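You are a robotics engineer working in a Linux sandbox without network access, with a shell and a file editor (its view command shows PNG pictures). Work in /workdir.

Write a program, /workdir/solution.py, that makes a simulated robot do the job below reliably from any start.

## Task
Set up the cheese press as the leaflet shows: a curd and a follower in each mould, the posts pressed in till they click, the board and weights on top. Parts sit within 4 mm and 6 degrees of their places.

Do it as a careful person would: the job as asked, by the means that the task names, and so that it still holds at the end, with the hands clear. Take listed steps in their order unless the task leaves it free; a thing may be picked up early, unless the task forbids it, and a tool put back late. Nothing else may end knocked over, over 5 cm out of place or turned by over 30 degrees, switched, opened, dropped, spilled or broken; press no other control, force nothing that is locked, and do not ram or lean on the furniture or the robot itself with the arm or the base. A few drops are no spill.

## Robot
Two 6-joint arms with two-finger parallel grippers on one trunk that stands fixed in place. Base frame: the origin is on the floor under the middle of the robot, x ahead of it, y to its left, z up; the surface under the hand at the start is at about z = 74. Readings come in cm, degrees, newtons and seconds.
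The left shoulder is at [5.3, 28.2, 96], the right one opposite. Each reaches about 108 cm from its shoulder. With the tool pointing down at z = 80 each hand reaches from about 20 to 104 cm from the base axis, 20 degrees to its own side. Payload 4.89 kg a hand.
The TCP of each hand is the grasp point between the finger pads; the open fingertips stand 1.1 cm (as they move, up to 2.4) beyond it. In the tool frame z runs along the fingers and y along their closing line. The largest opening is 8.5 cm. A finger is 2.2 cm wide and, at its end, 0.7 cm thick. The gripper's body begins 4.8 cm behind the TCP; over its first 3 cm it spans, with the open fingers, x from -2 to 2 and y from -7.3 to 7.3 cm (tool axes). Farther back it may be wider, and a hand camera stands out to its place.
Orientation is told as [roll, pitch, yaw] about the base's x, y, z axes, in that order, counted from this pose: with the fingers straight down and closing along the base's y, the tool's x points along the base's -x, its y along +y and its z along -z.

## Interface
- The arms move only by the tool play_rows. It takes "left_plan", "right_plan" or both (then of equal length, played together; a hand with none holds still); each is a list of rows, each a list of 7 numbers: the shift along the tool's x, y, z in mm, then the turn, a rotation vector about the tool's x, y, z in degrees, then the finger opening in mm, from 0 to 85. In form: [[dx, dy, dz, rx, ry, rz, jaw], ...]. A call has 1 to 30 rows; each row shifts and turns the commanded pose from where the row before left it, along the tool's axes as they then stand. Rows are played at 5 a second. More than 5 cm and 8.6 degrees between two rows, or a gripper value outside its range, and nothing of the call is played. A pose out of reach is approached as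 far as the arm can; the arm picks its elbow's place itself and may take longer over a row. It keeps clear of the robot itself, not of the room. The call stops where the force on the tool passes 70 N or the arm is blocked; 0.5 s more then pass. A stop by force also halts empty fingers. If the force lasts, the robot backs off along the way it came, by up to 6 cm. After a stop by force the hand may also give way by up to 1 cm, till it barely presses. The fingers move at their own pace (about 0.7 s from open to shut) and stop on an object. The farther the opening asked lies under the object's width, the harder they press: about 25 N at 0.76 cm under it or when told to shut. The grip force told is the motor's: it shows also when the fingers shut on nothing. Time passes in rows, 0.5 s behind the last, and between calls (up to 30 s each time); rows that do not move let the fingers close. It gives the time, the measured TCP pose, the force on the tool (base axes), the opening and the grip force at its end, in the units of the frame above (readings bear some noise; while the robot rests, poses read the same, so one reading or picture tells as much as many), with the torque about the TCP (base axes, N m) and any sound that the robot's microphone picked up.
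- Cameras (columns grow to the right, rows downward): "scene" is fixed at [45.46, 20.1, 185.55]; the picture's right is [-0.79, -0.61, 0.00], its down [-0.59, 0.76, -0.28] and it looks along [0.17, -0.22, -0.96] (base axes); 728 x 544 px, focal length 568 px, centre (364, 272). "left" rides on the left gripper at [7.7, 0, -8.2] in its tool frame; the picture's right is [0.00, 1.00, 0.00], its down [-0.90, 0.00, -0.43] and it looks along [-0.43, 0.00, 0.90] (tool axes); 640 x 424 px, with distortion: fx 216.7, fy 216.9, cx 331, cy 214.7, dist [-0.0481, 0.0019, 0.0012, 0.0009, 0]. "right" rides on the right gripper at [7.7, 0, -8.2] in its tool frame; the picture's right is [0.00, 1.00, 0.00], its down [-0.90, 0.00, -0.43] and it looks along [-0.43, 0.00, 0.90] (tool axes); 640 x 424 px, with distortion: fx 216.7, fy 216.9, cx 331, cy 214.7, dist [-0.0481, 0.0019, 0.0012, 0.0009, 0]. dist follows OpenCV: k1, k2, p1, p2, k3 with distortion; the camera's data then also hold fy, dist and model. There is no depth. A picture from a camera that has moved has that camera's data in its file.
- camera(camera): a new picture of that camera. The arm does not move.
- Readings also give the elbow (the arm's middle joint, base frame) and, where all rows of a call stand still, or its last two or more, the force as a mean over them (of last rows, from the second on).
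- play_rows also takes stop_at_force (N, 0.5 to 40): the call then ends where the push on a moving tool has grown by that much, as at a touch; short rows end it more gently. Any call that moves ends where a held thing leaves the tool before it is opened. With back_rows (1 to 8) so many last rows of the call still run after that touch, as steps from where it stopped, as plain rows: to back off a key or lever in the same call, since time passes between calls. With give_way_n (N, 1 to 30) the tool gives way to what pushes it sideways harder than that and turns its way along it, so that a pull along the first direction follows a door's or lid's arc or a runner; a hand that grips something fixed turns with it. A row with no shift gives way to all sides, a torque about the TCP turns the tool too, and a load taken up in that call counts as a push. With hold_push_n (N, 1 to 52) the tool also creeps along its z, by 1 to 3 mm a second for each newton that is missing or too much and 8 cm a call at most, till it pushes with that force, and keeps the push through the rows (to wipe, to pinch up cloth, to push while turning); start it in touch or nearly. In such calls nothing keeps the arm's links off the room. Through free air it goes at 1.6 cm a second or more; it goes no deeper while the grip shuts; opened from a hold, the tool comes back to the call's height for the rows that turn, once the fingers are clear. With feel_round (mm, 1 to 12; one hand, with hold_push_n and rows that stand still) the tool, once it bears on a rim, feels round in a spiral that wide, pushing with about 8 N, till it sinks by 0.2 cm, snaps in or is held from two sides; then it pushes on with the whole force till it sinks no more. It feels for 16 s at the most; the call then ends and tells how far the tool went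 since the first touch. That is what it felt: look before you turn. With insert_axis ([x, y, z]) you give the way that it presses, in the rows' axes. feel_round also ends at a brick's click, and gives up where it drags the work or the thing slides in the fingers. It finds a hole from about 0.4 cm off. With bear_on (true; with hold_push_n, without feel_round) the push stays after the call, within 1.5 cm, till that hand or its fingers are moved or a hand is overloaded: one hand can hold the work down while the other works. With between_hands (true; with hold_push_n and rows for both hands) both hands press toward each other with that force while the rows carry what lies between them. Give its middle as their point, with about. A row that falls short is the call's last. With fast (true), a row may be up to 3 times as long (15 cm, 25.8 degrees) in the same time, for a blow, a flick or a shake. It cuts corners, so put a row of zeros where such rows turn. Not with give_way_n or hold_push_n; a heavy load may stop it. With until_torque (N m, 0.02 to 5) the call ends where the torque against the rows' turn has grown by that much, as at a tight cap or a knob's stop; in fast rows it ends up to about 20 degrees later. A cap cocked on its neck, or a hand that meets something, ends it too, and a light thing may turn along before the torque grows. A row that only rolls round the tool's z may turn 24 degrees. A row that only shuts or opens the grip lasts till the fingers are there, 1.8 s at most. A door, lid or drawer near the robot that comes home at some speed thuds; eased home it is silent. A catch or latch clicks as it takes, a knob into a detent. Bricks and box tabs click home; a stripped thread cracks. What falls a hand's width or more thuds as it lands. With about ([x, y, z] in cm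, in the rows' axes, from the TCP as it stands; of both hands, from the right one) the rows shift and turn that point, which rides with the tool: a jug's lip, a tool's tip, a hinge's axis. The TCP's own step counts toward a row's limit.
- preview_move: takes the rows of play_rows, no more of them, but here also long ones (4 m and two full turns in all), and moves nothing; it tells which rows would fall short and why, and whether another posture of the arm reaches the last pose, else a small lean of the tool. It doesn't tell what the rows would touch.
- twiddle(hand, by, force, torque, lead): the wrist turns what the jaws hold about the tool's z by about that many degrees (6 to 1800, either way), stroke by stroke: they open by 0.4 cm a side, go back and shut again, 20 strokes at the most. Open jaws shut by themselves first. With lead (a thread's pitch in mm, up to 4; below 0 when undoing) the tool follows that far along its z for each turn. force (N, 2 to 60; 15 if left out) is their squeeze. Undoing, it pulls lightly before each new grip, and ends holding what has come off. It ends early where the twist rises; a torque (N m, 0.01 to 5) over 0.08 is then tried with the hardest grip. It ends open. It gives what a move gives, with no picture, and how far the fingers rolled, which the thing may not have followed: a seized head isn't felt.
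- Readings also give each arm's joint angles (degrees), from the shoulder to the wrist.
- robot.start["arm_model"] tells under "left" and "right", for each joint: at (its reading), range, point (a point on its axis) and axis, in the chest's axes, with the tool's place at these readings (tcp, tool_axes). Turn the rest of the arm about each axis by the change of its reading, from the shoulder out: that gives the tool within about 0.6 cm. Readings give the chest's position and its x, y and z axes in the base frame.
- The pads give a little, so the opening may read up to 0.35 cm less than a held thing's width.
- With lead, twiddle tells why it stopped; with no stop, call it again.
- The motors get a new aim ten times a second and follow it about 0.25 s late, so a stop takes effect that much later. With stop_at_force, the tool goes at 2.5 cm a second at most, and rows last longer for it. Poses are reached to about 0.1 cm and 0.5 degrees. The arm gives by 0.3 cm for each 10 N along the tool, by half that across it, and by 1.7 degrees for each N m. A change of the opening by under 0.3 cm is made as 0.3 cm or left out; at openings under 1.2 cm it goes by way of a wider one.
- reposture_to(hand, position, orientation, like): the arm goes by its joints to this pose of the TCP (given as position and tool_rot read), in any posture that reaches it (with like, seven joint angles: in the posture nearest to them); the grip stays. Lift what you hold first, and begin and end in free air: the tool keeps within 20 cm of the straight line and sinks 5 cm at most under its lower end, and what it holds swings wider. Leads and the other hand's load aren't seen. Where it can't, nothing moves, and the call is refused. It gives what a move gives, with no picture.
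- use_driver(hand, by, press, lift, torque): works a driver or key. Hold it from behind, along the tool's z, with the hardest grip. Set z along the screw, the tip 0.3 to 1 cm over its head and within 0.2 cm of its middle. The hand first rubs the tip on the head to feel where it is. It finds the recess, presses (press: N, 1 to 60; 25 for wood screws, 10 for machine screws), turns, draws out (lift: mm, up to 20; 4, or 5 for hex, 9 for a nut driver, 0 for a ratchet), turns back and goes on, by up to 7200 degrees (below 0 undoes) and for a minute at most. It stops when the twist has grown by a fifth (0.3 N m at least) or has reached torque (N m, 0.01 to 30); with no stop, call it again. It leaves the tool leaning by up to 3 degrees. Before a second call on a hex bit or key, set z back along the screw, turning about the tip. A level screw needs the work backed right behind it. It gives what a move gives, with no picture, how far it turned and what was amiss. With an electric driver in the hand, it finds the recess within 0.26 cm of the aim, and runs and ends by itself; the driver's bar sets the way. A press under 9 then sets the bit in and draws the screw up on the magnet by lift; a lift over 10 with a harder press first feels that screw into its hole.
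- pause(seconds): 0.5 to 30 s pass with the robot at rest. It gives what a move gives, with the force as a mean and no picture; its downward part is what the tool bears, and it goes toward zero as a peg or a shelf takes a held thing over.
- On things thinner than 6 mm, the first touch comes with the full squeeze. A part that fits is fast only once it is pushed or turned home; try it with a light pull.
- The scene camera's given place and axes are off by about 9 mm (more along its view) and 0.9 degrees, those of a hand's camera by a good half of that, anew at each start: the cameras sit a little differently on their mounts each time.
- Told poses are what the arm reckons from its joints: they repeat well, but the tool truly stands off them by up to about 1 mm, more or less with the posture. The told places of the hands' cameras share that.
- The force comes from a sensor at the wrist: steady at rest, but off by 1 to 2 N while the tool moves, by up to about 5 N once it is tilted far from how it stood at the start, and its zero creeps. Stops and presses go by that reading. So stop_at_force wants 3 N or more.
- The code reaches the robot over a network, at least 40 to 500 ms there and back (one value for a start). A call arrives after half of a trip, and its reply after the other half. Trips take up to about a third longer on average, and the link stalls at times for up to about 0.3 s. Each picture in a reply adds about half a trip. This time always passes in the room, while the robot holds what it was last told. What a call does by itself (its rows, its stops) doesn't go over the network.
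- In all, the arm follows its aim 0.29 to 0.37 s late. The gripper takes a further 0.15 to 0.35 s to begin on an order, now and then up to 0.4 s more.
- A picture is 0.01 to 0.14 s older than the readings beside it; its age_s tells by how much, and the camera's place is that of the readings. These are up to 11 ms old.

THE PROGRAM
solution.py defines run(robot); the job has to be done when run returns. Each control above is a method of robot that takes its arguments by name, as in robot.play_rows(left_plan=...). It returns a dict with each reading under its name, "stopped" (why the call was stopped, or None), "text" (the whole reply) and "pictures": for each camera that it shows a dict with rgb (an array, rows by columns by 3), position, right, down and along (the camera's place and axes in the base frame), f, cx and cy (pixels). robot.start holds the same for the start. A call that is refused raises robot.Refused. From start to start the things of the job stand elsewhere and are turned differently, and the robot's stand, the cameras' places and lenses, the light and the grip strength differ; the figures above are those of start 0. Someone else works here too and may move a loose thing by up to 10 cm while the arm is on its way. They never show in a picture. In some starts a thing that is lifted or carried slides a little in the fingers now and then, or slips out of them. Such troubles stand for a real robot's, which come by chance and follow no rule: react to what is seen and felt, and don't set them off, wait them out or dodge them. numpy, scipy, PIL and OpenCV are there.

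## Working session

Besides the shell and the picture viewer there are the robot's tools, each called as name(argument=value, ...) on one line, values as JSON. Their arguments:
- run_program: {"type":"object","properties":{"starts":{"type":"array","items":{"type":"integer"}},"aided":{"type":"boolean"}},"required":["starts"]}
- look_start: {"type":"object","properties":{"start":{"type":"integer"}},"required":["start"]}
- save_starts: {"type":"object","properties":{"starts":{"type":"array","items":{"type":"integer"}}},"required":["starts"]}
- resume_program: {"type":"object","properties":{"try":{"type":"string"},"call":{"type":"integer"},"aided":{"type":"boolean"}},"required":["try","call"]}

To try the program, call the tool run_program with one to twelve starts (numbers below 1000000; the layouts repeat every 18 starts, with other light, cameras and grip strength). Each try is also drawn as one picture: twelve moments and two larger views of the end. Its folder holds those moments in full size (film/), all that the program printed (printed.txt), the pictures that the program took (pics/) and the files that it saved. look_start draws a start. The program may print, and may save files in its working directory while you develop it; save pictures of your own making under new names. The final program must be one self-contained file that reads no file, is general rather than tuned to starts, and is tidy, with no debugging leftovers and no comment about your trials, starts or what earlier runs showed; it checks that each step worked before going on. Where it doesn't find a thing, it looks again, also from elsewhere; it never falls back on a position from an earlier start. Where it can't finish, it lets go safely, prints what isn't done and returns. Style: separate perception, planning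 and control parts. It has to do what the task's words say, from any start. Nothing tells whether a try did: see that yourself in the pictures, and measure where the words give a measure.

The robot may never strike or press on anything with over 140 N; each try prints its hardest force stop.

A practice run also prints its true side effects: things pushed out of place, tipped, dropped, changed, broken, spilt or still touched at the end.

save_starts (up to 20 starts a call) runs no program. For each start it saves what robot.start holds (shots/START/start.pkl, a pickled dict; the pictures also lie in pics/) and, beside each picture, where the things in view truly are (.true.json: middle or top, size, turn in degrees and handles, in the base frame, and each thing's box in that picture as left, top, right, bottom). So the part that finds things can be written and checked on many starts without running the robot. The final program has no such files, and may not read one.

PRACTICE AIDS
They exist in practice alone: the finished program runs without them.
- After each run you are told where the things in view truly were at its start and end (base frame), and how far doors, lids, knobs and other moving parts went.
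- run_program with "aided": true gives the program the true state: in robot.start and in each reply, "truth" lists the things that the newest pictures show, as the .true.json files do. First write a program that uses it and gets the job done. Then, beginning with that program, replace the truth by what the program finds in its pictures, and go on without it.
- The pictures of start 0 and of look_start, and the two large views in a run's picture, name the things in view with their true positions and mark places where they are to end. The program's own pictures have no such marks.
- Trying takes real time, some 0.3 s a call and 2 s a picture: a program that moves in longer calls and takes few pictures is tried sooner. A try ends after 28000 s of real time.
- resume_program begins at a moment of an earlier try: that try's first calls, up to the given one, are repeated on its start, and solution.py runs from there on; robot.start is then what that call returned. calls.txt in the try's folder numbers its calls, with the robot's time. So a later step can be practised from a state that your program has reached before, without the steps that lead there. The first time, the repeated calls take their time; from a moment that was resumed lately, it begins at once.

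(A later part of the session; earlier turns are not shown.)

```bash
cd /workdir && ls && wc -l src/*.py && cat build.sh && cat dev/z_conf.py && cat dev/z_debug.py
```

```text
build.sh
dev
lg
lq
mont.py
pics
runs
shots
solution.py
src
src_v1
start0
tr.py
  228 src/a_geometry.py
  857 src/b_perception.py
  326 src/c_planning.py
  147 src/d_control.py
  368 src/e_job.py
 1926 total
#!/bin/bash
cd /workdir
python - "$1" <<'P'
import glob,sys
s='\n\n\n'.join(open(f).read().strip('\n') for f in sorted(glob.glob('src/[a-y]_*.py')))+'\n'
if sys.argv[1]!='final': s+=open('dev/z_debug.py').read()+open('dev/z_conf.py').read()
open('solution.py','w').write(s)
P
python -c "import solution" && wc -l solution.py
_SALT=0;_ALWAYS=['post'];_EXTRA=2;_POOL=['drip pan','mould','curd','follower','board','weight']


# ---------------------------------------------------------------- development only
import pickle as _pk, traceback as _tb, sys as _sys, time as _time
np.set_printoptions(precision=2, suppress=True, linewidth=200)
_SH={'cheese press base':BASE,'drip pan':PAN,'cheese mould':MOULD,'curd round':CURD,'follower':FOLLOWER,'pressing board':BOARD,'iron weight':WEIGHT,'press post':POST}
_DUE=[];_DROPS={};_REC=[];_LOG=[];_TRUTH=[[]]
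def _log(*a):
    _LOG.append(f'[{len(_REC)-1}] '+' '.join(str(x) for x in a))
class _Robot:
    def __init__(s,r):
        s.r=r;s.start=r.start;s.Refused=r.Refused;s.keep('start',{},r.start)
    def keep(s,name,k,rep):
        d=dict(rep);d['pictures']={c:{a:b for a,b in p.items() if a!='rgb'} for c,p in rep.get('pictures',{}).items()}
        _REC.append((name,k,d))
        if name=='camera':_TRUTH[0]=rep.get('truth') or []
    def __getattr__(s,name):
        def f(**k):
            fr=[f.name for f in _tb.extract_stack()[-6:]]
            if name=='play_rows' and _DUE and fr[-5:-2]==['put','travel','follow']:
                key=[x for x in k if x.endswith('_plan')][0];rows=k[key];n=int(_DUE.pop()*len(rows));w=_REC[-1][2][key[:-5]+'_gripper_width']
                k={key:(rows[:n]+[r[:6]+[min(85,10*w+12)] for r in (rows+[[0]*7]*3)[n:n+3]])[:30]};rep=s.r.play_rows(**k);s.keep(name,k,rep)
                k={key:[[0]*6+[min(85,10*w+12)]]*3};rep=s.r.play_rows(**k);s.keep(name,k,rep)
                k={key:[[0]*6+[rows[0][6]]]*3};rep=s.r.play_rows(**k);rep['stopped']=f'TEST DROP row {n}/{len(rows)}'
            else: rep=getattr(s.r,name)(**k)
            s.keep(name,k,rep)
            if name=='play_rows':
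                side='left' if 'left_plan' in k else 'right';rows=k[side+'_plan']
                who=[fr.name for fr in _tb.extract_stack()[-6:-2]]
                _log('   ',side[0],'/'.join(who[-3:]),len(rows),'t',rep['t'],rep[side+'_position'],rep[side+'_tool_rot'],'F',rep[side+'_contact_force'],'w',rep[side+'_gripper_width'],rep[side+'_grasp_force'],'STOP '+rep['stopped'][:110] if rep['stopped'] else '',*[l for l in rep['text'].split('\n') if 'heard' in l])
            return rep
        return f
def _err(t,pose=None):
    if t is None: return 'None'
    pose=t.pose if pose is None else pose
    c=apply(pose,t.shape.middle+([0,-2.3,0] if t.shape is PAN else [0,0,.3] if t.shape is BASE else 0))
    s=f'{t.shape.name} m{t.match:.2f} at {c} h{heading(pose):.1f} t{tilt(pose):.1f}'
    T=[x for x in _TRUTH[0] if _SH.get(x['name']) is t.shape]
    if T:
        x=min(T,key=lambda x:norm(c-x['centre']));s+=f" ERR {c-x['centre']} tilt {x['tilt']}"+(f" dyaw {wrap(heading(pose)-x['yaw'],360 if t.shape is not BOARD else 180):.1f}" if t.shape.period else '')
    return s
def _wrap(name,show):
    old=globals()[name]
    def new(*a,**k):
        r=old(*a,**k);caller=_sys._getframe(1).f_code.co_name
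        m=show(caller,r,*a)
        if m:_log(name,'<',caller,m)
        return r
    globals()[name]=new
_wrap('fit',lambda c,r,*a:None if c in('search','fitted','<genexpr>','<listcomp>','locate','is_gone','best_fit','locate_held','find_stray') else _err(r))
_wrap('best_fit',lambda c,r,*a:None if c=='locate' else _err(r))
_wrap('locate',lambda c,r,*a:_err(r))
_wrap('locate_held',lambda c,r,v,l,*a:_err(r,v.tool@r.pose)+f' shift {r.pose[:3,3]-l.pose[:3,3]} rot {rotation_vector(r.pose@inverse(l.pose))}')
_wrap('search',lambda c,r,v,sh,*a:sh.name+': '+' | '.join(_err(t) for t in r[:4] if t.match>.2))
_wrap('fit_mount',lambda c,r,*a:f'{r[0][:3,3]} {rotation_vector(r[0])} agree {np.array(r[2])} '+' | '.join(_err(t) for t in r[1][:2]))
_wrap('plan_transfer',lambda c,r,*a:None if c in('<genexpr>','<listcomp>','plan_relay') else r and f'{r.arm.side} cost {r.cost:.1f} lean {180-tilt(r.pick):.0f} {180-tilt(r.place):.0f} yaw {r.arm.yaw(r.pick):.0f} {r.arm.yaw(r.place):.0f} grip {r.grip.width}')
_wrap('looks_empty',lambda c,r,*a:str(r))
_put=Job.put
def put(self,plan,seat):
    q=_DROPS.get(seat.shape.name)
    if q and seat.support is not None:
        f=q.pop(0)
        if f is not None:_DUE.append(f)
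    return _put(self,plan,seat)
Job.put=put
_wrap('find_stray',lambda c,r,*a:_err(r))
_wrap('right_way_round',lambda c,r,*a:_err(r))
_wrap('plan_relay',lambda c,r,*a:'None' if r is None else f'{r[:3,3]} t{tilt(r):.0f}')
def _schedule(start):
    g=np.random.default_rng(int(abs(start['left_position'][0]*1e4+start['left_position'][1]*100))+_SALT)
    names=list(_ALWAYS)+list(g.choice(_POOL,_EXTRA,replace=False)) if _EXTRA else _ALWAYS
    for n in names:
        c=[v for k,v in STOCK.items() if k.name==n][0];_DROPS[str(n)]=_DROPS.get(n,[])+[None]*int(g.integers(c if list(names).count(n)==1 else 2))+[round(float(g.uniform(.1,.85)),2)]
    if _DROPS:_print(_DROPS)
_run=run;_print=print
def print(*a):
    _log('PRINT',*a);_print(f'[{len(_REC)-1}]',*[str(x)[:84] if str(x).startswith('Trouble') else x for x in a])
def run(robot,save=True):
    _schedule(robot.start);r=_Robot(robot);t0=_time.process_time()
    try:_run(r)
    except Exception:
        print(_tb.format_exc()[-700:])
        if save:
            for c in('scene','left','right'):r.camera(camera=c)
    _print('calls',len(_REC),'pics',sum(x[0]=='camera' for x in _REC),'cpu',round(_time.process_time()-t0),'snaps',sum('snap' in x[2].get('text','') for x in _REC))
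    if save:
        open('log.txt','w').write('\n'.join(_LOG)+'\n');_pk.dump(_REC,open('rec.pkl','wb'))
```

```bash
cd /workdir && cat src/a_geometry.py
```

```text
"""Sets up the cheese press: pan, moulds, curds, followers, posts, board, weights.

Lengths are in cm, angles in degrees, forces in newtons. Poses are 4 x 4 matrices.
The file has five parts: geometry and models, perception, planning, control, the job.
"""
from dataclasses import dataclass, field, replace
from functools import lru_cache
from itertools import product

import cv2
import numpy as np
from scipy.spatial import ConvexHull
from scipy.spatial.transform import Rotation

# =============================================================================
# Geometry and models
# =============================================================================

TABLE_Z = 74.0
UP = np.array([0.0, 0.0, 1.0])
TOOL_DOWN = np.diag([-1.0, 1.0, -1.0, 1.0])


def frame(axes=np.eye(3), origin=(0, 0, 0)):
    pose = np.eye(4)
    pose[:3, :3], pose[:3, 3] = axes, origin
    return pose


def shift(x=0.0, y=0.0, z=0.0):
    return frame(origin=(x, y, z))


def turn(x=0.0, y=0.0, z=0.0):
    return frame(cv2.Rodrigues(np.radians([x, y, z], dtype=float))[0])


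def small_move(step):
    """The pose for a shift and a rotation vector."""
    return shift(*step[:3]) @ turn(*step[3:6])


def inverse(pose):
    return frame(pose[:3, :3].T, -pose[:3, :3].T @ pose[:3, 3])


def apply(pose, points):
    return np.asarray(points, float) @ pose[:3, :3].T + pose[:3, 3]


def rotation_vector(pose):
    return Rotation.from_matrix(pose[:3, :3]).as_rotvec(degrees=True)


def norm(vectors):
    return np.linalg.norm(vectors, axis=-1)


def wrap(angle, period=360.0):
    return (angle + period / 2) % period - period / 2


def heading(pose):
    return np.degrees(np.arctan2(-pose[0, 1], pose[1, 1]))


def tilt(pose):
    return np.degrees(np.arccos(np.clip(pose[2, 2], -1, 1)))


def swing(source, target):
    """The least rotation that takes one unit vector to another."""
    axis = np.cross(source, target)
    angle = np.degrees(np.arctan2(norm(axis), source @ target))
    return turn(*(axis / norm(axis) * angle)) if norm(axis) > 1e-9 else turn(x=angle)


def aligned(period, pose, goal):
    """The goal, spun by whole periods (freely if the period is 0) to be nearest to the pose."""
    relative = inverse(goal) @ pose
    spin = heading(swing(relative[:3, 2], UP) @ relative)
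    return goal @ turn(z=spin - wrap(spin, period) if period else spin)


def circle(radius, z, x=0.0, y=0.0, count=40):
    angle = np.linspace(0, 2 * np.pi, count, endpoint=False)
    return np.c_[x + radius * np.cos(angle), y + radius * np.sin(angle), np.full(count, z)]


def lathe(*profile, x=0.0):
    """The corners of a convex body of revolution, from (radius, height) pairs."""
    return np.vstack([circle(radius, z, x) for radius, z in profile])


def box(xs, ys, zs):
    return np.array([(x, y, z) for x in xs for y in ys for z in zs], float)


def polyline(corners, z, spacing=0.4):
    """Points along a level chain of corners, and for each a step to its right."""
    points, steps = [], []
    for start, end in zip(np.array(corners[:-1], float), np.array(corners[1:], float)):
        length = norm(end - start)
        along = (end - start) / length
        for distance in np.arange(spacing, length - spacing / 2, spacing):
            points.append([*(start + along * distance), z])
            steps.append([along[1], -along[0], 0.0])
    return np.array(points), np.array(steps)


def rectangle(half_x, half_y, z):
    signs = [(-1, -1), (1, -1), (1, 1), (-1, 1), (-1, -1)]
    return polyline([(a * half_x, b * half_y) for a, b in signs], z)


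def opening(radius, z, x=0.0, y=0.0):
    """Points round the rim of a hole, and for each a step into it."""
    points = circle(radius, z, x, y)
    return points, ([x, y, z] - points) / radius


def surface_points(solids, spacing):
    """Points spread over the surfaces of convex pieces, their corners among them."""
    corners, points = np.vstack([s[::4] if len(s) > 30 else s for s in solids]), []
    for solid in solids:
        for triangle in solid[ConvexHull(solid).simplices]:
            count = int(norm(triangle - np.roll(triangle, 1, 0)).max() / spacing * 1.5) + 1
            mix = np.array([(a, b, count - a - b)
                            for a in range(count + 1) for b in range(count + 1 - a)])
            points.append(mix @ triangle / count)
    points = np.vstack(points)
    return np.vstack([corners, points[np.unique(points // spacing, axis=0, return_index=True)[1]]])


@dataclass(eq=False)
class Shape:
    """A rigid part. Its origin is the middle of its underside; z is up when it stands."""
    name: str
    colour: str
    solids: list                                  # convex pieces, as their corners
    rims: list = field(default_factory=list)      # edges of the top face, used for the outline
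    holes: list = field(default_factory=list)     # dark openings in the top face
    period: float = 0.0                           # turn after which it is the same; 0 if round
    foot: float = 0.0                             # height at which the sides under a rim end

    def __post_init__(self):
        self.corners = np.vstack(self.solids)
        self.height = self.corners[:, 2].max()
        self.middle = np.array([0.0, 0.0, self.height / 2])
        self.radius = norm(self.corners[:, :2]).max()
        self.span = norm(self.corners - self.middle).max() + 0.3
        self.faces = [np.unique(ConvexHull(solid).equations.round(4), axis=0)
                      for solid in self.solids]

    def distance(self, points):
        """How far points, given in the shape's frame, lie outside it at the least."""
        return np.min([(points @ f[:, :3].T + f[:, 3]).max(axis=-1) for f in self.faces], axis=0)


BASE_TOP = 3.0
SOCKETS = [(x, y) for x in (-9.8, 9.8) for y in (-4.5, 4.5)]
PAN_FLOOR = 0.4
PAN_WALL_Y = 4.06
RINGS = (-3.85, 3.85)
MOULD_FLOOR = 0.4
TENON = 1.5
BOARD_TOP = 1.4
PEGS = (0.0, -6.1, 6.1)
RACK_TOP = 2.6
RACK_SLOTS = (-7.5, -2.5, 2.5, 7.5)

BASE = Shape("base", "wood", [box((-12.2, 12.2), (-7, 7), (0, BASE_TOP))],
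             rims=[rectangle(12.2, 7, BASE_TOP)],
             holes=[opening(0.65, BASE_TOP, *at) for at in SOCKETS], period=180, foot=0.3)
RAILS = Shape("rails", "brown", [box((-8.7, 8.7), (-5.2, 5.2), (BASE_TOP, BASE_TOP + 0.7))])
PAN = Shape("drip pan", "steel",
            [box((-7.8, 7.8), (-4.2, 4.2), (0, 2)), box((-1.4, 1.4), (-8.8, -4.2), (0, 2))],
            rims=[polyline([(1.4, -8.8), (1.4, -4.2), (7.8, -4.2), (7.8, 4.2), (-7.8, 4.2),
                            (-7.8, -4.2), (-1.4, -4.2), (-1.4, -8.8)], 2.0, 0.3)], period=360)
MOULD = Shape("mould", "white", [lathe((3, 0), (3, 6.6))], holes=[opening(2.78, 6.6)])
CURD = Shape("curd", "cream", [lathe((2.18, 0), (2.45, 0.27), (2.45, 3.73), (2.18, 4))])
FOLLOWER = Shape("follower", "blue", [lathe((2.4, 0), (2.55, 0.15), (2.55, 1.2)),
                                      lathe((1.3, 1.2), (1.3, 5.7), (1.2, 5.8))])
POST = Shape("post", "brown", [lathe((0.8, TENON), (0.8, 15.7), (0.55, 16.1)),
                               lathe((0.45, 0), (0.6, 0.2), (0.6, TENON))])
BOARD = Shape("board", "wood",
              [box((-11.8, 11.8), (-6.4, 6.4), (0, BOARD_TOP))]
              + [lathe((0.65, BOARD_TOP), (0.65, 4.5), (0.45, 4.8), x=x) for x in PEGS],
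              rims=[rectangle(11.8, 6.4, BOARD_TOP)],
              holes=[opening(0.9, BOARD_TOP, *at) for at in SOCKETS], period=180)
WEIGHT = Shape("weight", "iron", [lathe((2.75, 0), (2.75, 2.7))], holes=[opening(0.75, 2.7)])
RACK = Shape("rack", "wood", [box((-10, 10), (-3, 3), (0, RACK_TOP))],
             rims=[rectangle(10, 3, RACK_TOP)], period=180)
LEAFLET = Shape("leaflet", "paper",
                [np.vstack([box((-10.2, 10.2), (-21.1, 21.1), (0, 0.4)),
                            box((4.7,), (-21.1, 21.1), (26.5,))])],
                period=360)
HOLLOW = (PAN, MOULD)
LYING = {POST: 90, MOULD: 90, CURD: 90, WEIGHT: 90, FOLLOWER: 104.6}    # tilt when on its side
STOCK = {BASE: 1, BOARD: 1, RACK: 1, PAN: 1, CURD: 2, MOULD: 2, FOLLOWER: 2, WEIGHT: 3, POST: 4}


def fingertip(width):
    """How far the fingertips stand beyond the TCP at this opening."""
    return np.sqrt(32.66 - (width / 2 - 0.58) ** 2) - 3.28


def gripper_solids(width):
    """The fingers, their links and the palm as convex pieces in the tool frame."""
    tip, inner = fingertip(width), width / 2
    finger = np.vstack([box((-1.1, 1.1), (inner, inner + 0.75), (tip,)),
                        box((-1.1, 1.1), (inner, inner + 1.5), (tip - 3.0, tip - 3.9))])
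    links = np.vstack([box((-1.4, 1.4), (inner + 0.1, inner + 1.6), (tip - 3.9,)),
                       box((-1.9, 1.9), (inner + 0.1, inner + 3.1), (tip - 4.6, tip - 5.6)),
                       box((-1.9, 1.9), (0.6, 6.6), (-7.8,))])
    palm = np.vstack([box((-2, 2), (-2, 2), (-4.8,)), lathe((3.8, -7.8), (3.8, -15))])
    return [finger, finger * [1, -1, 1], links, links * [1, -1, 1], palm]


@lru_cache(maxsize=None)
def gripper_shape(width):
    return Shape("gripper", "iron", gripper_solids(width))


CAMERA_BODY = box((3.5, 10.5), (-2.5, 2.5), (-12.5, -7.0))
CAMERA_EYE = np.array([7.7, 0.0, -8.2])
```

```bash
cd /workdir && sed -n 1,440p src/b_perception.py
```

```text
# =============================================================================
# Perception
# =============================================================================

@dataclass(eq=False)
class Thing:
    shape: Shape
    pose: np.ndarray
    match: float = 0.0      # share of its edges that the last pictures bore out
    shown: float = 0.0      # how many of its edge points they should have shown

    @property
    def middle(self):
        return apply(self.pose, self.shape.middle)

    @property
    def refuted(self):
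        return self.shown > 40 and self.match < 0.38

    def distance(self, points):
        return self.shape.distance(apply(inverse(self.pose), points))


def ramp(value, low, high):
    return np.clip((value - low) / (high - low), 0, 1)


def greyness(red, blue):
    return ramp(red, 0.07, 0.14) * ramp(red, 0.40, 0.31) * ramp(blue, -0.16, -0.08)


# Each colour as a function of redness, blueness and brightness against the table's green.
COLOURS = {
    "table": lambda r, b, v: ramp(abs(r), 0.12, 0.07) * ramp(abs(b), 0.16, 0.10),
    "wood": lambda r, b, v: ramp(r, 0.10, 0.18) * ramp(b, -0.04, -0.10),
    "brown": lambda r, b, v: ramp(r - b, 0.30, 0.90),
    "deep brown": lambda r, b, v: ramp(r - b, 0.58, 0.80),
    "blue": lambda r, b, v: ramp(b - r, 0.18, 0.45),
    "steel": lambda r, b, v: greyness(r, b) * ramp(b, -0.04, 0.04),
    "white": lambda r, b, v: greyness(r, b) * (0.6 + 0.4 * ramp(v, -0.3, 0.1)),
    "paper": lambda r, b, v: greyness(r, b + 0.08),
    "cream": lambda r, b, v: (ramp(r, 0.08, 0.16) * ramp(r, 0.42, 0.33) * ramp(b, -0.24, -0.16)
                              * ramp(v - 2 * b, -0.35, -0.05)),
    "iron": lambda r, b, v: ramp(r + b, 0.10, 0.24) * ramp(b, -0.02, 0.06) * ramp(v, 0.0, -0.35),
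}
STRICTER = {POST: "deep brown"}
# The mix of red, green and blue in which a top face stands out from its surroundings.
CHANNELS = {"wood": (0.8, 0.2, 0.0), "steel": (0.3, 0.0, 0.7)}


def log_colour(rgb):
    level = np.log(cv2.GaussianBlur(rgb.astype(np.float32), (0, 0), 0.8) + 8)
    return np.dstack([level[..., 0] - level[..., 1], level[..., 2] - level[..., 1], level[..., 1]])


def table_colour(colour):
    """The typical colour of the green table top in a picture, or None if little of it shows."""
    red, blue, level = colour[::3, ::3].transpose(2, 0, 1)
    green = (red < -0.13) & (red > -0.6) & (blue > -0.3) & (blue < 0.03) & (level > 3.8)
    return np.median(colour[::3, ::3][green], axis=0) if green.mean() > 0.03 else None


class View:
    """A picture with its camera. mount corrects the camera's told pose."""

    def __init__(self, picture, mount, usual_green=None):
        left, _, right = np.linalg.svd(np.array([picture[k] for k in ("right", "down", "along")]).T)
        self.told = frame(left @ right, picture["position"])
        self.pose = self.told @ mount
        self.focal = np.array([picture["f"], picture.get("fy", picture["f"])])
        self.centre = np.array([picture["cx"], picture["cy"]]) - 0.5
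        self.lens = picture.get("dist", np.zeros(5))
        self.rgb = cv2.GaussianBlur(np.asarray(picture["rgb"], np.float32), (0, 0), 0.6)
        colour = log_colour(np.asarray(picture["rgb"]))
        greens = (table_colour(colour), usual_green, np.median(colour, axis=(0, 1)))
        self.green = next(green for green in greens if green is not None)
        self.colour = colour - self.green
        self.tool = None        # for a hand's camera: the tool's pose
        self.gripper = []       # and the gripper, as a thing that hides others
        self._cues = {}

    def cue(self, colour):
        """For each pixel, how well it fits this colour (0 to 1)."""
        if colour not in self._cues:
            self._cues[colour] = COLOURS[colour](*self.colour.transpose(2, 0, 1)).astype(np.float32)
        return self._cues[colour]

    def project(self, points):
        local = apply(inverse(self.pose), points)
        depth = np.maximum(local[..., 2], 0.01)
        x, y = local[..., 0] / depth, local[..., 1] / depth
        k1, k2, p1, p2, k3 = self.lens
        r2 = np.minimum(x * x + y * y, 6.0)
        gain = 1 + r2 * (k1 + r2 * (k2 + r2 * k3)) + np.clip(2 * (p1 * y + p2 * x), -0.1, 0.1)
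        return np.stack([x * gain + p2 * r2, y * gain + p1 * r2], -1) * self.focal + self.centre

    def holds(self, pixels, border=3):
        return np.all((pixels > border) & (pixels < np.array(self.rgb.shape[1::-1]) - border), -1)

    def hidden(self, points, things):
        """Which points lie behind or in any of the things."""
        eye, hidden = self.pose[:3, 3], np.zeros(len(points), bool)
        sights = (points - eye) / norm(points - eye)[:, None]
        for thing in things:
            way = thing.middle - eye
            near = ~hidden & (way @ way - (sights @ way) ** 2 < thing.shape.span ** 2)
            if near.any():
                start, ends = (apply(inverse(thing.pose), at) for at in (eye, points[near]))
                hidden[near] = np.any([pierces(start, ends, faces, 0.12)
                                       for faces in thing.shape.faces], axis=0)
        return hidden

    def sees(self, points, others):
        """Which points lie in the picture, hidden neither by the gripper nor by other things."""
        seen = self.holds(self.project(points))
        seen[seen] = ~self.hidden(points[seen], [*self.gripper, *others])
        return seen


def sample(image, pixels):
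    pixels = np.clip(pixels, -9999, 9999).astype(np.float32)
    return cv2.remap(image, pixels[..., 0], pixels[..., 1], cv2.INTER_LINEAR,
                     borderMode=cv2.BORDER_REPLICATE)


def pierces(eye, ends, faces, margin):
    """Which lines of sight pass through a convex piece before they get to their ends."""
    start = faces[:, :3] @ eye + faces[:, 3] - margin
    rate = (ends - eye) @ faces[:, :3].T + 1e-12
    crossing = -start / rate
    enter = np.where(rate < 0, crossing, 0).max(axis=1)
    leave = np.where(rate > 0, crossing, 1).min(axis=1)
    return np.maximum(enter, 0) < np.minimum(leave, 1 - 3 * abs(margin) / norm(ends - eye))


def silhouette(view, solid, pose):
    """Points on the outline of a convex piece, with the outward directions in the picture."""
    pixels = view.project(apply(pose, solid))
    hull = cv2.convexHull(np.clip(pixels, -2000, 2000).astype(np.float32), returnPoints=False)[:, 0]
    hull = np.append(hull, hull[0])
    sides = np.diff(pixels[hull], axis=0)
    run = np.append(0, np.cumsum(norm(sides) + 1e-9))
    at = np.linspace(0, run[-1], int(np.clip(run[-1] / 2.5, 8, 200)), endpoint=False)
    side = np.searchsorted(run, at, "right") - 1
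    share = (at - run[side]) / np.diff(run)[side]
    depth = np.maximum(apply(inverse(view.pose) @ pose, solid)[hull, 2], 0.01)
    share = (share * depth[side] / (share * depth[side] + (1 - share) * depth[side + 1]))[:, None]
    points = solid[hull[side]] * (1 - share) + solid[hull[side + 1]] * share
    return points, sides[side, ::-1] * [1, -1] / np.diff(run)[side, None]


def top_edge(view, edge, pose):
    """Outward directions in the picture for an edge of the top face, and a weight for each."""
    points, steps = edge
    pixels = view.project(apply(pose, points))
    along = view.project(apply(pose, points + 0.01 * np.cross(UP, steps))) - pixels
    across = view.project(apply(pose, points + 0.01 * steps)) - pixels
    normals = along[:, ::-1] * [1, -1] / (norm(along)[:, None] + 1e-12)
    spacing = norm(along) * 100 * norm(points[1] - points[0])
    return normals * np.sign((normals * across).sum(1))[:, None], np.minimum(spacing / 2, 1)


def model_edges(view, shape, pose):
    """The edges that a shape shows: points, directions, weights, and which are top edges."""
    eye = apply(inverse(pose), view.pose[:3, 3])
    found = []
    if not shape.rims:
        for index, solid in enumerate(shape.solids):
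            points, normals = silhouette(view, solid, pose)
            found.append((points, normals, np.ones(len(points)), False, index))
    for edge in shape.rims + shape.holes:
        normals, weights = top_edge(view, edge, pose)
        sight = eye - edge[0]
        weights *= sight[:, 2] > 0.15 * norm(sight)
        if any(edge is rim for rim in shape.rims) and shape.colour == "wood":
            feet = edge[0] * [1, 1, 0] + shape.foot * UP
            low, high = view.project(apply(pose, [feet, edge[0]]))
            flank = ((low - high) * normals).sum(1)
            found.append((feet, normals, weights * (flank > 0.2) * ramp(flank, 14, 5), False, 0))
            weights *= np.where((flank > 0.2) & (flank < 3.5), 0.1, 1)    # two edges blur into one
        found.append((edge[0], normals, weights, True, 0))
    for points, _, weights, _, own in found:
        for index, faces in enumerate(shape.faces):
            if index != own:
                weights *= ~pierces(eye, points, faces, -0.02)
                if not shape.rims:
                    weights *= ~pierces(eye, 2 * points - eye, faces, -0.02)
    points, normals, weights = (np.concatenate([part[k] for part in found]) for k in range(3))
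    on_top = np.concatenate([np.full(len(part[0]), part[3]) for part in found])
    return points, normals, weights, on_top


def find_edges(view, shape, pixels, normals, on_top, reach):
    """Searches along each direction for the shape's edge; gives its offset and its strength."""
    offsets = np.arange(-reach - 2, reach + 2.1, 0.5)
    lines = pixels[:, None] + offsets[:, None] * normals[:, None]
    aside = (normals[:, ::-1] * [1, -1])[:, None]
    rgb = sum(sample(view.rgb, lines + k * aside) for k in (-1, 0, 1)) / 3
    cue = sample(view.cue(shape.colour), lines)
    drop = (rgb[:, 3:-5] - rgb[:, 5:-3]) / (rgb.mean(axis=(1, 2), keepdims=True) + 30)
    inside, outside = np.maximum(cue[:, :-8], cue[:, 2:-6]), cue[:, 8:]
    top = on_top[:, None]
    channel = CHANNELS.get(shape.colour, (0.33, 0.34, 0.33))
    slope = np.where(top, np.maximum(drop @ channel, 0), norm(drop) / 1.5)
    strength = slope * np.where(top, 0.3 + 0.7 * inside, inside * (1 - 0.75 * outside))
    offsets = offsets[4:-4]
    peak = np.zeros_like(slope, bool)
    peak[:, 1:-1] = (slope[:, 1:-1] >= slope[:, :-2]) & (slope[:, 1:-1] > slope[:, 2:])
    merit = np.sqrt(strength) * peak * np.exp(-0.5 * (offsets / reach) ** 2)
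    rows, best = np.arange(len(pixels)), np.clip(merit.argmax(1), 1, len(offsets) - 2)
    before, at, after = (slope[rows, best + k] for k in (-1, 0, 1))
    fine = np.clip(0.25 * (after - before) / (2 * at - before - after + 1e-9), -0.25, 0.25)
    return offsets[best] + fine, ramp(strength[rows, best] * peak[rows, best], 0.004, 0.02)


@dataclass
class Edges:
    """A thing's edges as measured in one view."""
    points: np.ndarray      # on the model, in the base frame
    gains: np.ndarray       # pixels that the model's edge moves for each cm
    offsets: np.ndarray     # pixels from the model's edge to the picture's
    visible: np.ndarray     # the weight that each point would have if its edge were plain
    weights: np.ndarray

    @property
    def hits(self):
        return self.weights * ramp(abs(self.offsets), 1.6, 0.8)

    def slopes(self, pivot):
        """How the edges move as the thing shifts along and turns about the pivot's axes."""
        lever = np.cross(self.points - pivot[:3, 3], self.gains)
        return np.c_[self.gains @ pivot[:3, :3], np.radians(lever @ pivot[:3, :3])]

    def trust(self, reach):
        return self.weights / (1 + (self.offsets / (0.3 * reach)) ** 2) ** 2


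def measure_edges(view, shape, pose, others, reach):
    points, normals, weights, on_top = model_edges(view, shape, pose)
    points = apply(pose, points)
    weights = weights * view.sees(points, others)
    pixels = view.project(points)
    offsets, strength = find_edges(view, shape, pixels, normals, on_top, reach)
    gains = np.stack([((view.project(points + step) - pixels) * normals).sum(1) * 100
                      for step in np.eye(3) * 0.01], axis=1)
    return Edges(points, gains, offsets, weights, weights * strength)


def borne_out(measured):
    """The share of the expected edges that the pictures show at their places."""
    hits = sum(edges.hits.sum() for edges in measured)
    return hits / max(sum(edges.visible.sum() for edges in measured), 12.0)


def without(thing, things):
    return [other for other in things if other is not thing]


ON_TABLE = (3, 3, 0.001, 0.01, 0.01, 10)
NUDGED = (0.2, 0.2, 0.001, 0.01, 0.01, 1)
ANYHOW = (3, 3, 1, 15, 15, 15)
FIXED = (0.01,) * 6
NARROW = (4, 3, 2, 2)
WIDE = (10, 7, 5) + NARROW[1:]
WIDER = (20, 16, 12) + WIDE
WIDEST = (36, 30, 24) + WIDER


def fit(views, thing, others=(), spread=ON_TABLE, reaches=WIDE, pivot=None):
    """Fits a thing's pose to the edges in the views and returns it as a new Thing.

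    spread tells how far it may be off along and about the pivot's axes.
    """
    pivot = shift(*thing.middle) if pivot is None else pivot
    others = without(thing, others)
    stiffness, step, pose = np.diag(1 / np.square(spread)), np.zeros(6), thing.pose
    for reach in reaches:
        normal, pull = stiffness.copy(), -stiffness @ step
        for view in views:
            edges = measure_edges(view, thing.shape, pose, others, reach)
            slopes = edges.slopes(pivot @ shift(*step[:3]))
            weighted = slopes.T * edges.trust(reach) / (0.5 * reach) ** 2
            normal += weighted @ slopes
            pull += weighted @ edges.offsets
        step += np.linalg.solve(normal, pull)
        pose = pivot @ small_move(step) @ inverse(pivot) @ thing.pose
    measured = [measure_edges(view, thing.shape, pose, others, 2) for view in views]
    return Thing(thing.shape, pose, borne_out(measured), sum(e.visible.sum() for e in measured))


def fit_mount(views, things, others, spread, reaches):
    """Fits how a camera sits on its mount, along with the poses of the things that it saw.

    Corrects the views, and returns the mount, the things, and how well each view agrees.
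    """
    mount, poses = inverse(views[0].told) @ views[0].pose, [thing.pose for thing in things]
    stiffness = np.diag(1 / np.square([0.7] * 6 + list(spread) * len(things)))
    total = np.r_[mount[:3, 3], rotation_vector(mount), np.zeros(6 * len(things))]
    for reach in reaches:
        normal, pull, agreement = stiffness.copy(), -stiffness @ total, []
        for view in views:
            measured = [measure_edges(view, thing.shape, pose, others, reach)
                        for thing, pose in zip(things, poses)]
            agreement.append(borne_out(measured))
            for index, edges in enumerate(measured):
                slopes = np.zeros((len(edges.points), len(total)))
                slopes[:, :6] = -edges.slopes(view.pose)
                slopes[:, 6 * index + 6:6 * index + 12] = edges.slopes(shift(*poses[index][:3, 3]))
                weighted = slopes.T * edges.trust(reach) / (0.5 * reach) ** 2
                normal += weighted @ slopes
                pull += weighted @ edges.offsets
        steps = np.linalg.solve(normal, pull).reshape(-1, 6)
        total += steps.ravel()
        mount = mount @ small_move(steps[0])
        poses = [frame((turn(*step[3:]) @ pose)[:3, :3], pose[:3, 3] + step[:3])
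                 for pose, step in zip(poses, steps[1:])]
        for view in views:
            view.pose = view.told @ mount
    return mount, [Thing(t.shape, pose) for t, pose in zip(things, poses)], agreement


@lru_cache(maxsize=None)
def inner_points(shape):
    """Points spread through a shape's inside."""
    points = np.random.default_rng(0).uniform(shape.corners.min(0), shape.corners.max(0), (900, 3))
    return points[shape.distance(points) < -0.15][:120]


def colour_share(view, thing, others, colour=None):
    """The share of a thing that shows in its own or the given colour; None if mostly hidden."""
    points = apply(thing.pose, inner_points(thing.shape))
    seen = view.sees(points, without(thing, others))
    if seen.mean() < 0.4:
        return None
    cue = view.cue(colour or thing.shape.colour)
    return float(sample(cue, view.project(points[seen])[None]).mean())


class Chart:
    """A view redrawn as a map of a level plane."""
    CELL = 0.3

    def __init__(self, view, low, high, z):
        self.view, self.low, self.z = view, np.asarray(low, float), z
        xs, ys = (np.arange(a, b, self.CELL) for a, b in zip(low, high))
        self.points = np.stack(np.meshgrid(xs, ys, [z]), axis=-1)[:, :, 0]
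        self.pixels = view.project(self.points)
        self.seen = view.holds(self.pixels, 0)

    def cue(self, colour):
        return sample(self.view.cue(colour), self.pixels) * self.seen

    def fill(self, outline):
        return cv2.fillConvexPoly(np.zeros(self.seen.shape, np.uint8),
                                  ((outline - self.low) / self.CELL).astype(np.int32), 1)

    def cells(self, points):
        """The cells behind which these points appear."""
        eye = self.view.pose[:3, 3]
        scale = (eye[2] - self.z) / np.maximum(eye[2] - points[..., 2:], 0.5)
        return (eye[:2] + (points[..., :2] - eye[:2]) * scale - self.low) / self.CELL

    def draw(self, things, size=None, corner=(0, 0)):
        image = np.zeros(self.seen.shape if size is None else size, np.uint8)
        for thing in things:
            for solid in thing.shape.solids:
                cells = (self.cells(apply(thing.pose, solid)) - corner) * 8
                cv2.fillConvexPoly(image, cv2.convexHull(cells.astype(np.int32)), 1, shift=3)
        return image

    def slide(self, cue, thing, reach):
        """Slides the thing's silhouette over the cue; gives the best overlap and that pose."""
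        cells, room = self.cells(apply(thing.pose, thing.shape.corners)), int(reach / self.CELL)
        corner = np.floor(cells.min(0)).astype(int) - 4
        size = np.minimum(np.ceil(cells.max(0)).astype(int) + 5 - corner, 300)
        inside = self.draw([thing], size[::-1], corner)
        band = cv2.dilate(inside, cv2.getStructuringElement(cv2.MORPH_ELLIPSE, (7, 7))) - inside
        template = (inside / max(inside.sum(), 1) - 0.6 * band / max(band.sum(), 1))
        move = np.float32([[1, 0, room - corner[0]], [0, 1, room - corner[1]]])
        window = cv2.warpAffine(cue, move, tuple(int(n) for n in size + 2 * room))
        _, score, _, at = cv2.minMaxLoc(
            cv2.matchTemplate(window, template.astype(np.float32), cv2.TM_CCORR))
        return score, shift(*(np.array(at) - room) * self.CELL) @ thing.pose


def find_table(view):
    """The corners of the table top's outline."""
    chart = Chart(view, (10, -110), (160, 110), TABLE_Z)
    green = cv2.morphologyEx((chart.cue("table") > 0.5).astype(np.uint8), cv2.MORPH_OPEN,
                             np.ones((5, 5), np.uint8))
    _, labels, stats, _ = cv2.connectedComponentsWithStats(cv2.dilate(green, np.ones((7, 7))))
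    areas = stats[1:, cv2.CC_STAT_AREA]
    large = np.isin(labels, 1 + np.flatnonzero(areas > 0.15 * areas.max())) & (green > 0)
    return cv2.convexHull(chart.points[large][:, :2].astype(np.float32))[:, 0]


def inset(outline, point):
    """How far a point lies inside an outline."""
    return cv2.pointPolygonTest(outline, (float(point[0]), float(point[1])), True)


def resting(shape, attitude, at=(0, 0)):
    """The pose in which a shape lies on the table so turned, with its middle over a point."""
    middle = apply(attitude, shape.middle)
    lowest = apply(attitude, shape.corners)[:, 2].min()
    return shift(at[0] - middle[0], at[1] - middle[1], TABLE_Z - lowest) @ attitude


def find_leaflet(view, table):
    """The leaflet's stand, found by the patch of the table that it hides; or None."""
    chart = Chart(view, table.min(0), table.max(0), TABLE_Z)
    cue = (chart.cue("paper") - chart.cue("table")) * chart.fill(table)
    column, row = cv2.minMaxLoc(cv2.GaussianBlur(cue, (0, 0), 6 / chart.CELL))[3]
    at, yaw = chart.points[row, column], 0
    for reach, step in ((18, 8), (6, 2), (2, 0.5)):
        overlap, pose = max(
            (chart.slide(cue, Thing(LEAFLET, resting(LEAFLET, turn(z=yaw + k * step), at)), reach)
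             for k in range(-5, 6)), key=lambda guess: guess[0])
        at, yaw = pose[:3, 3], heading(pose)
    return Thing(LEAFLET, pose, overlap) if overlap > 0.4 else None


def search(view, shape, table, known, around=None):
    """All places where the view shows this shape standing on the table, best first."""
    low, high = (table.min(0) - 8, table.max(0) + 8) if around is None else (
        around[:2] - 16 - shape.radius, around[:2] + 16 + shape.radius)
    chart = Chart(view, low, high, TABLE_Z + min(shape.height / 2, 3))
    on_table = chart.fill(table)
    cue = (chart.cue(shape.colour) * (1 - chart.draw(known + view.gripper))
           * cv2.dilate(on_table, np.ones((9, 9))))
    girth, reach = min(np.ptp(shape.solids[0], axis=0)[:2]), 0.6 * shape.radius
    mass = cv2.GaussianBlur(cue * on_table, (0, 0), 0.25 * girth / chart.CELL)
    found = []
    for _ in range(8 if shape.period else 60):
        _, most, _, cell = cv2.minMaxLoc(mass)
        if most < 0.4:
            break
        cv2.circle(mass, cell, int(1.4 * reach / chart.CELL), 0, -1)
        guesses = [Thing(shape, resting(shape, turn(z=angle), chart.points[cell[::-1]]))
                   for angle in np.arange(0, shape.period or 1, 5)]
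```

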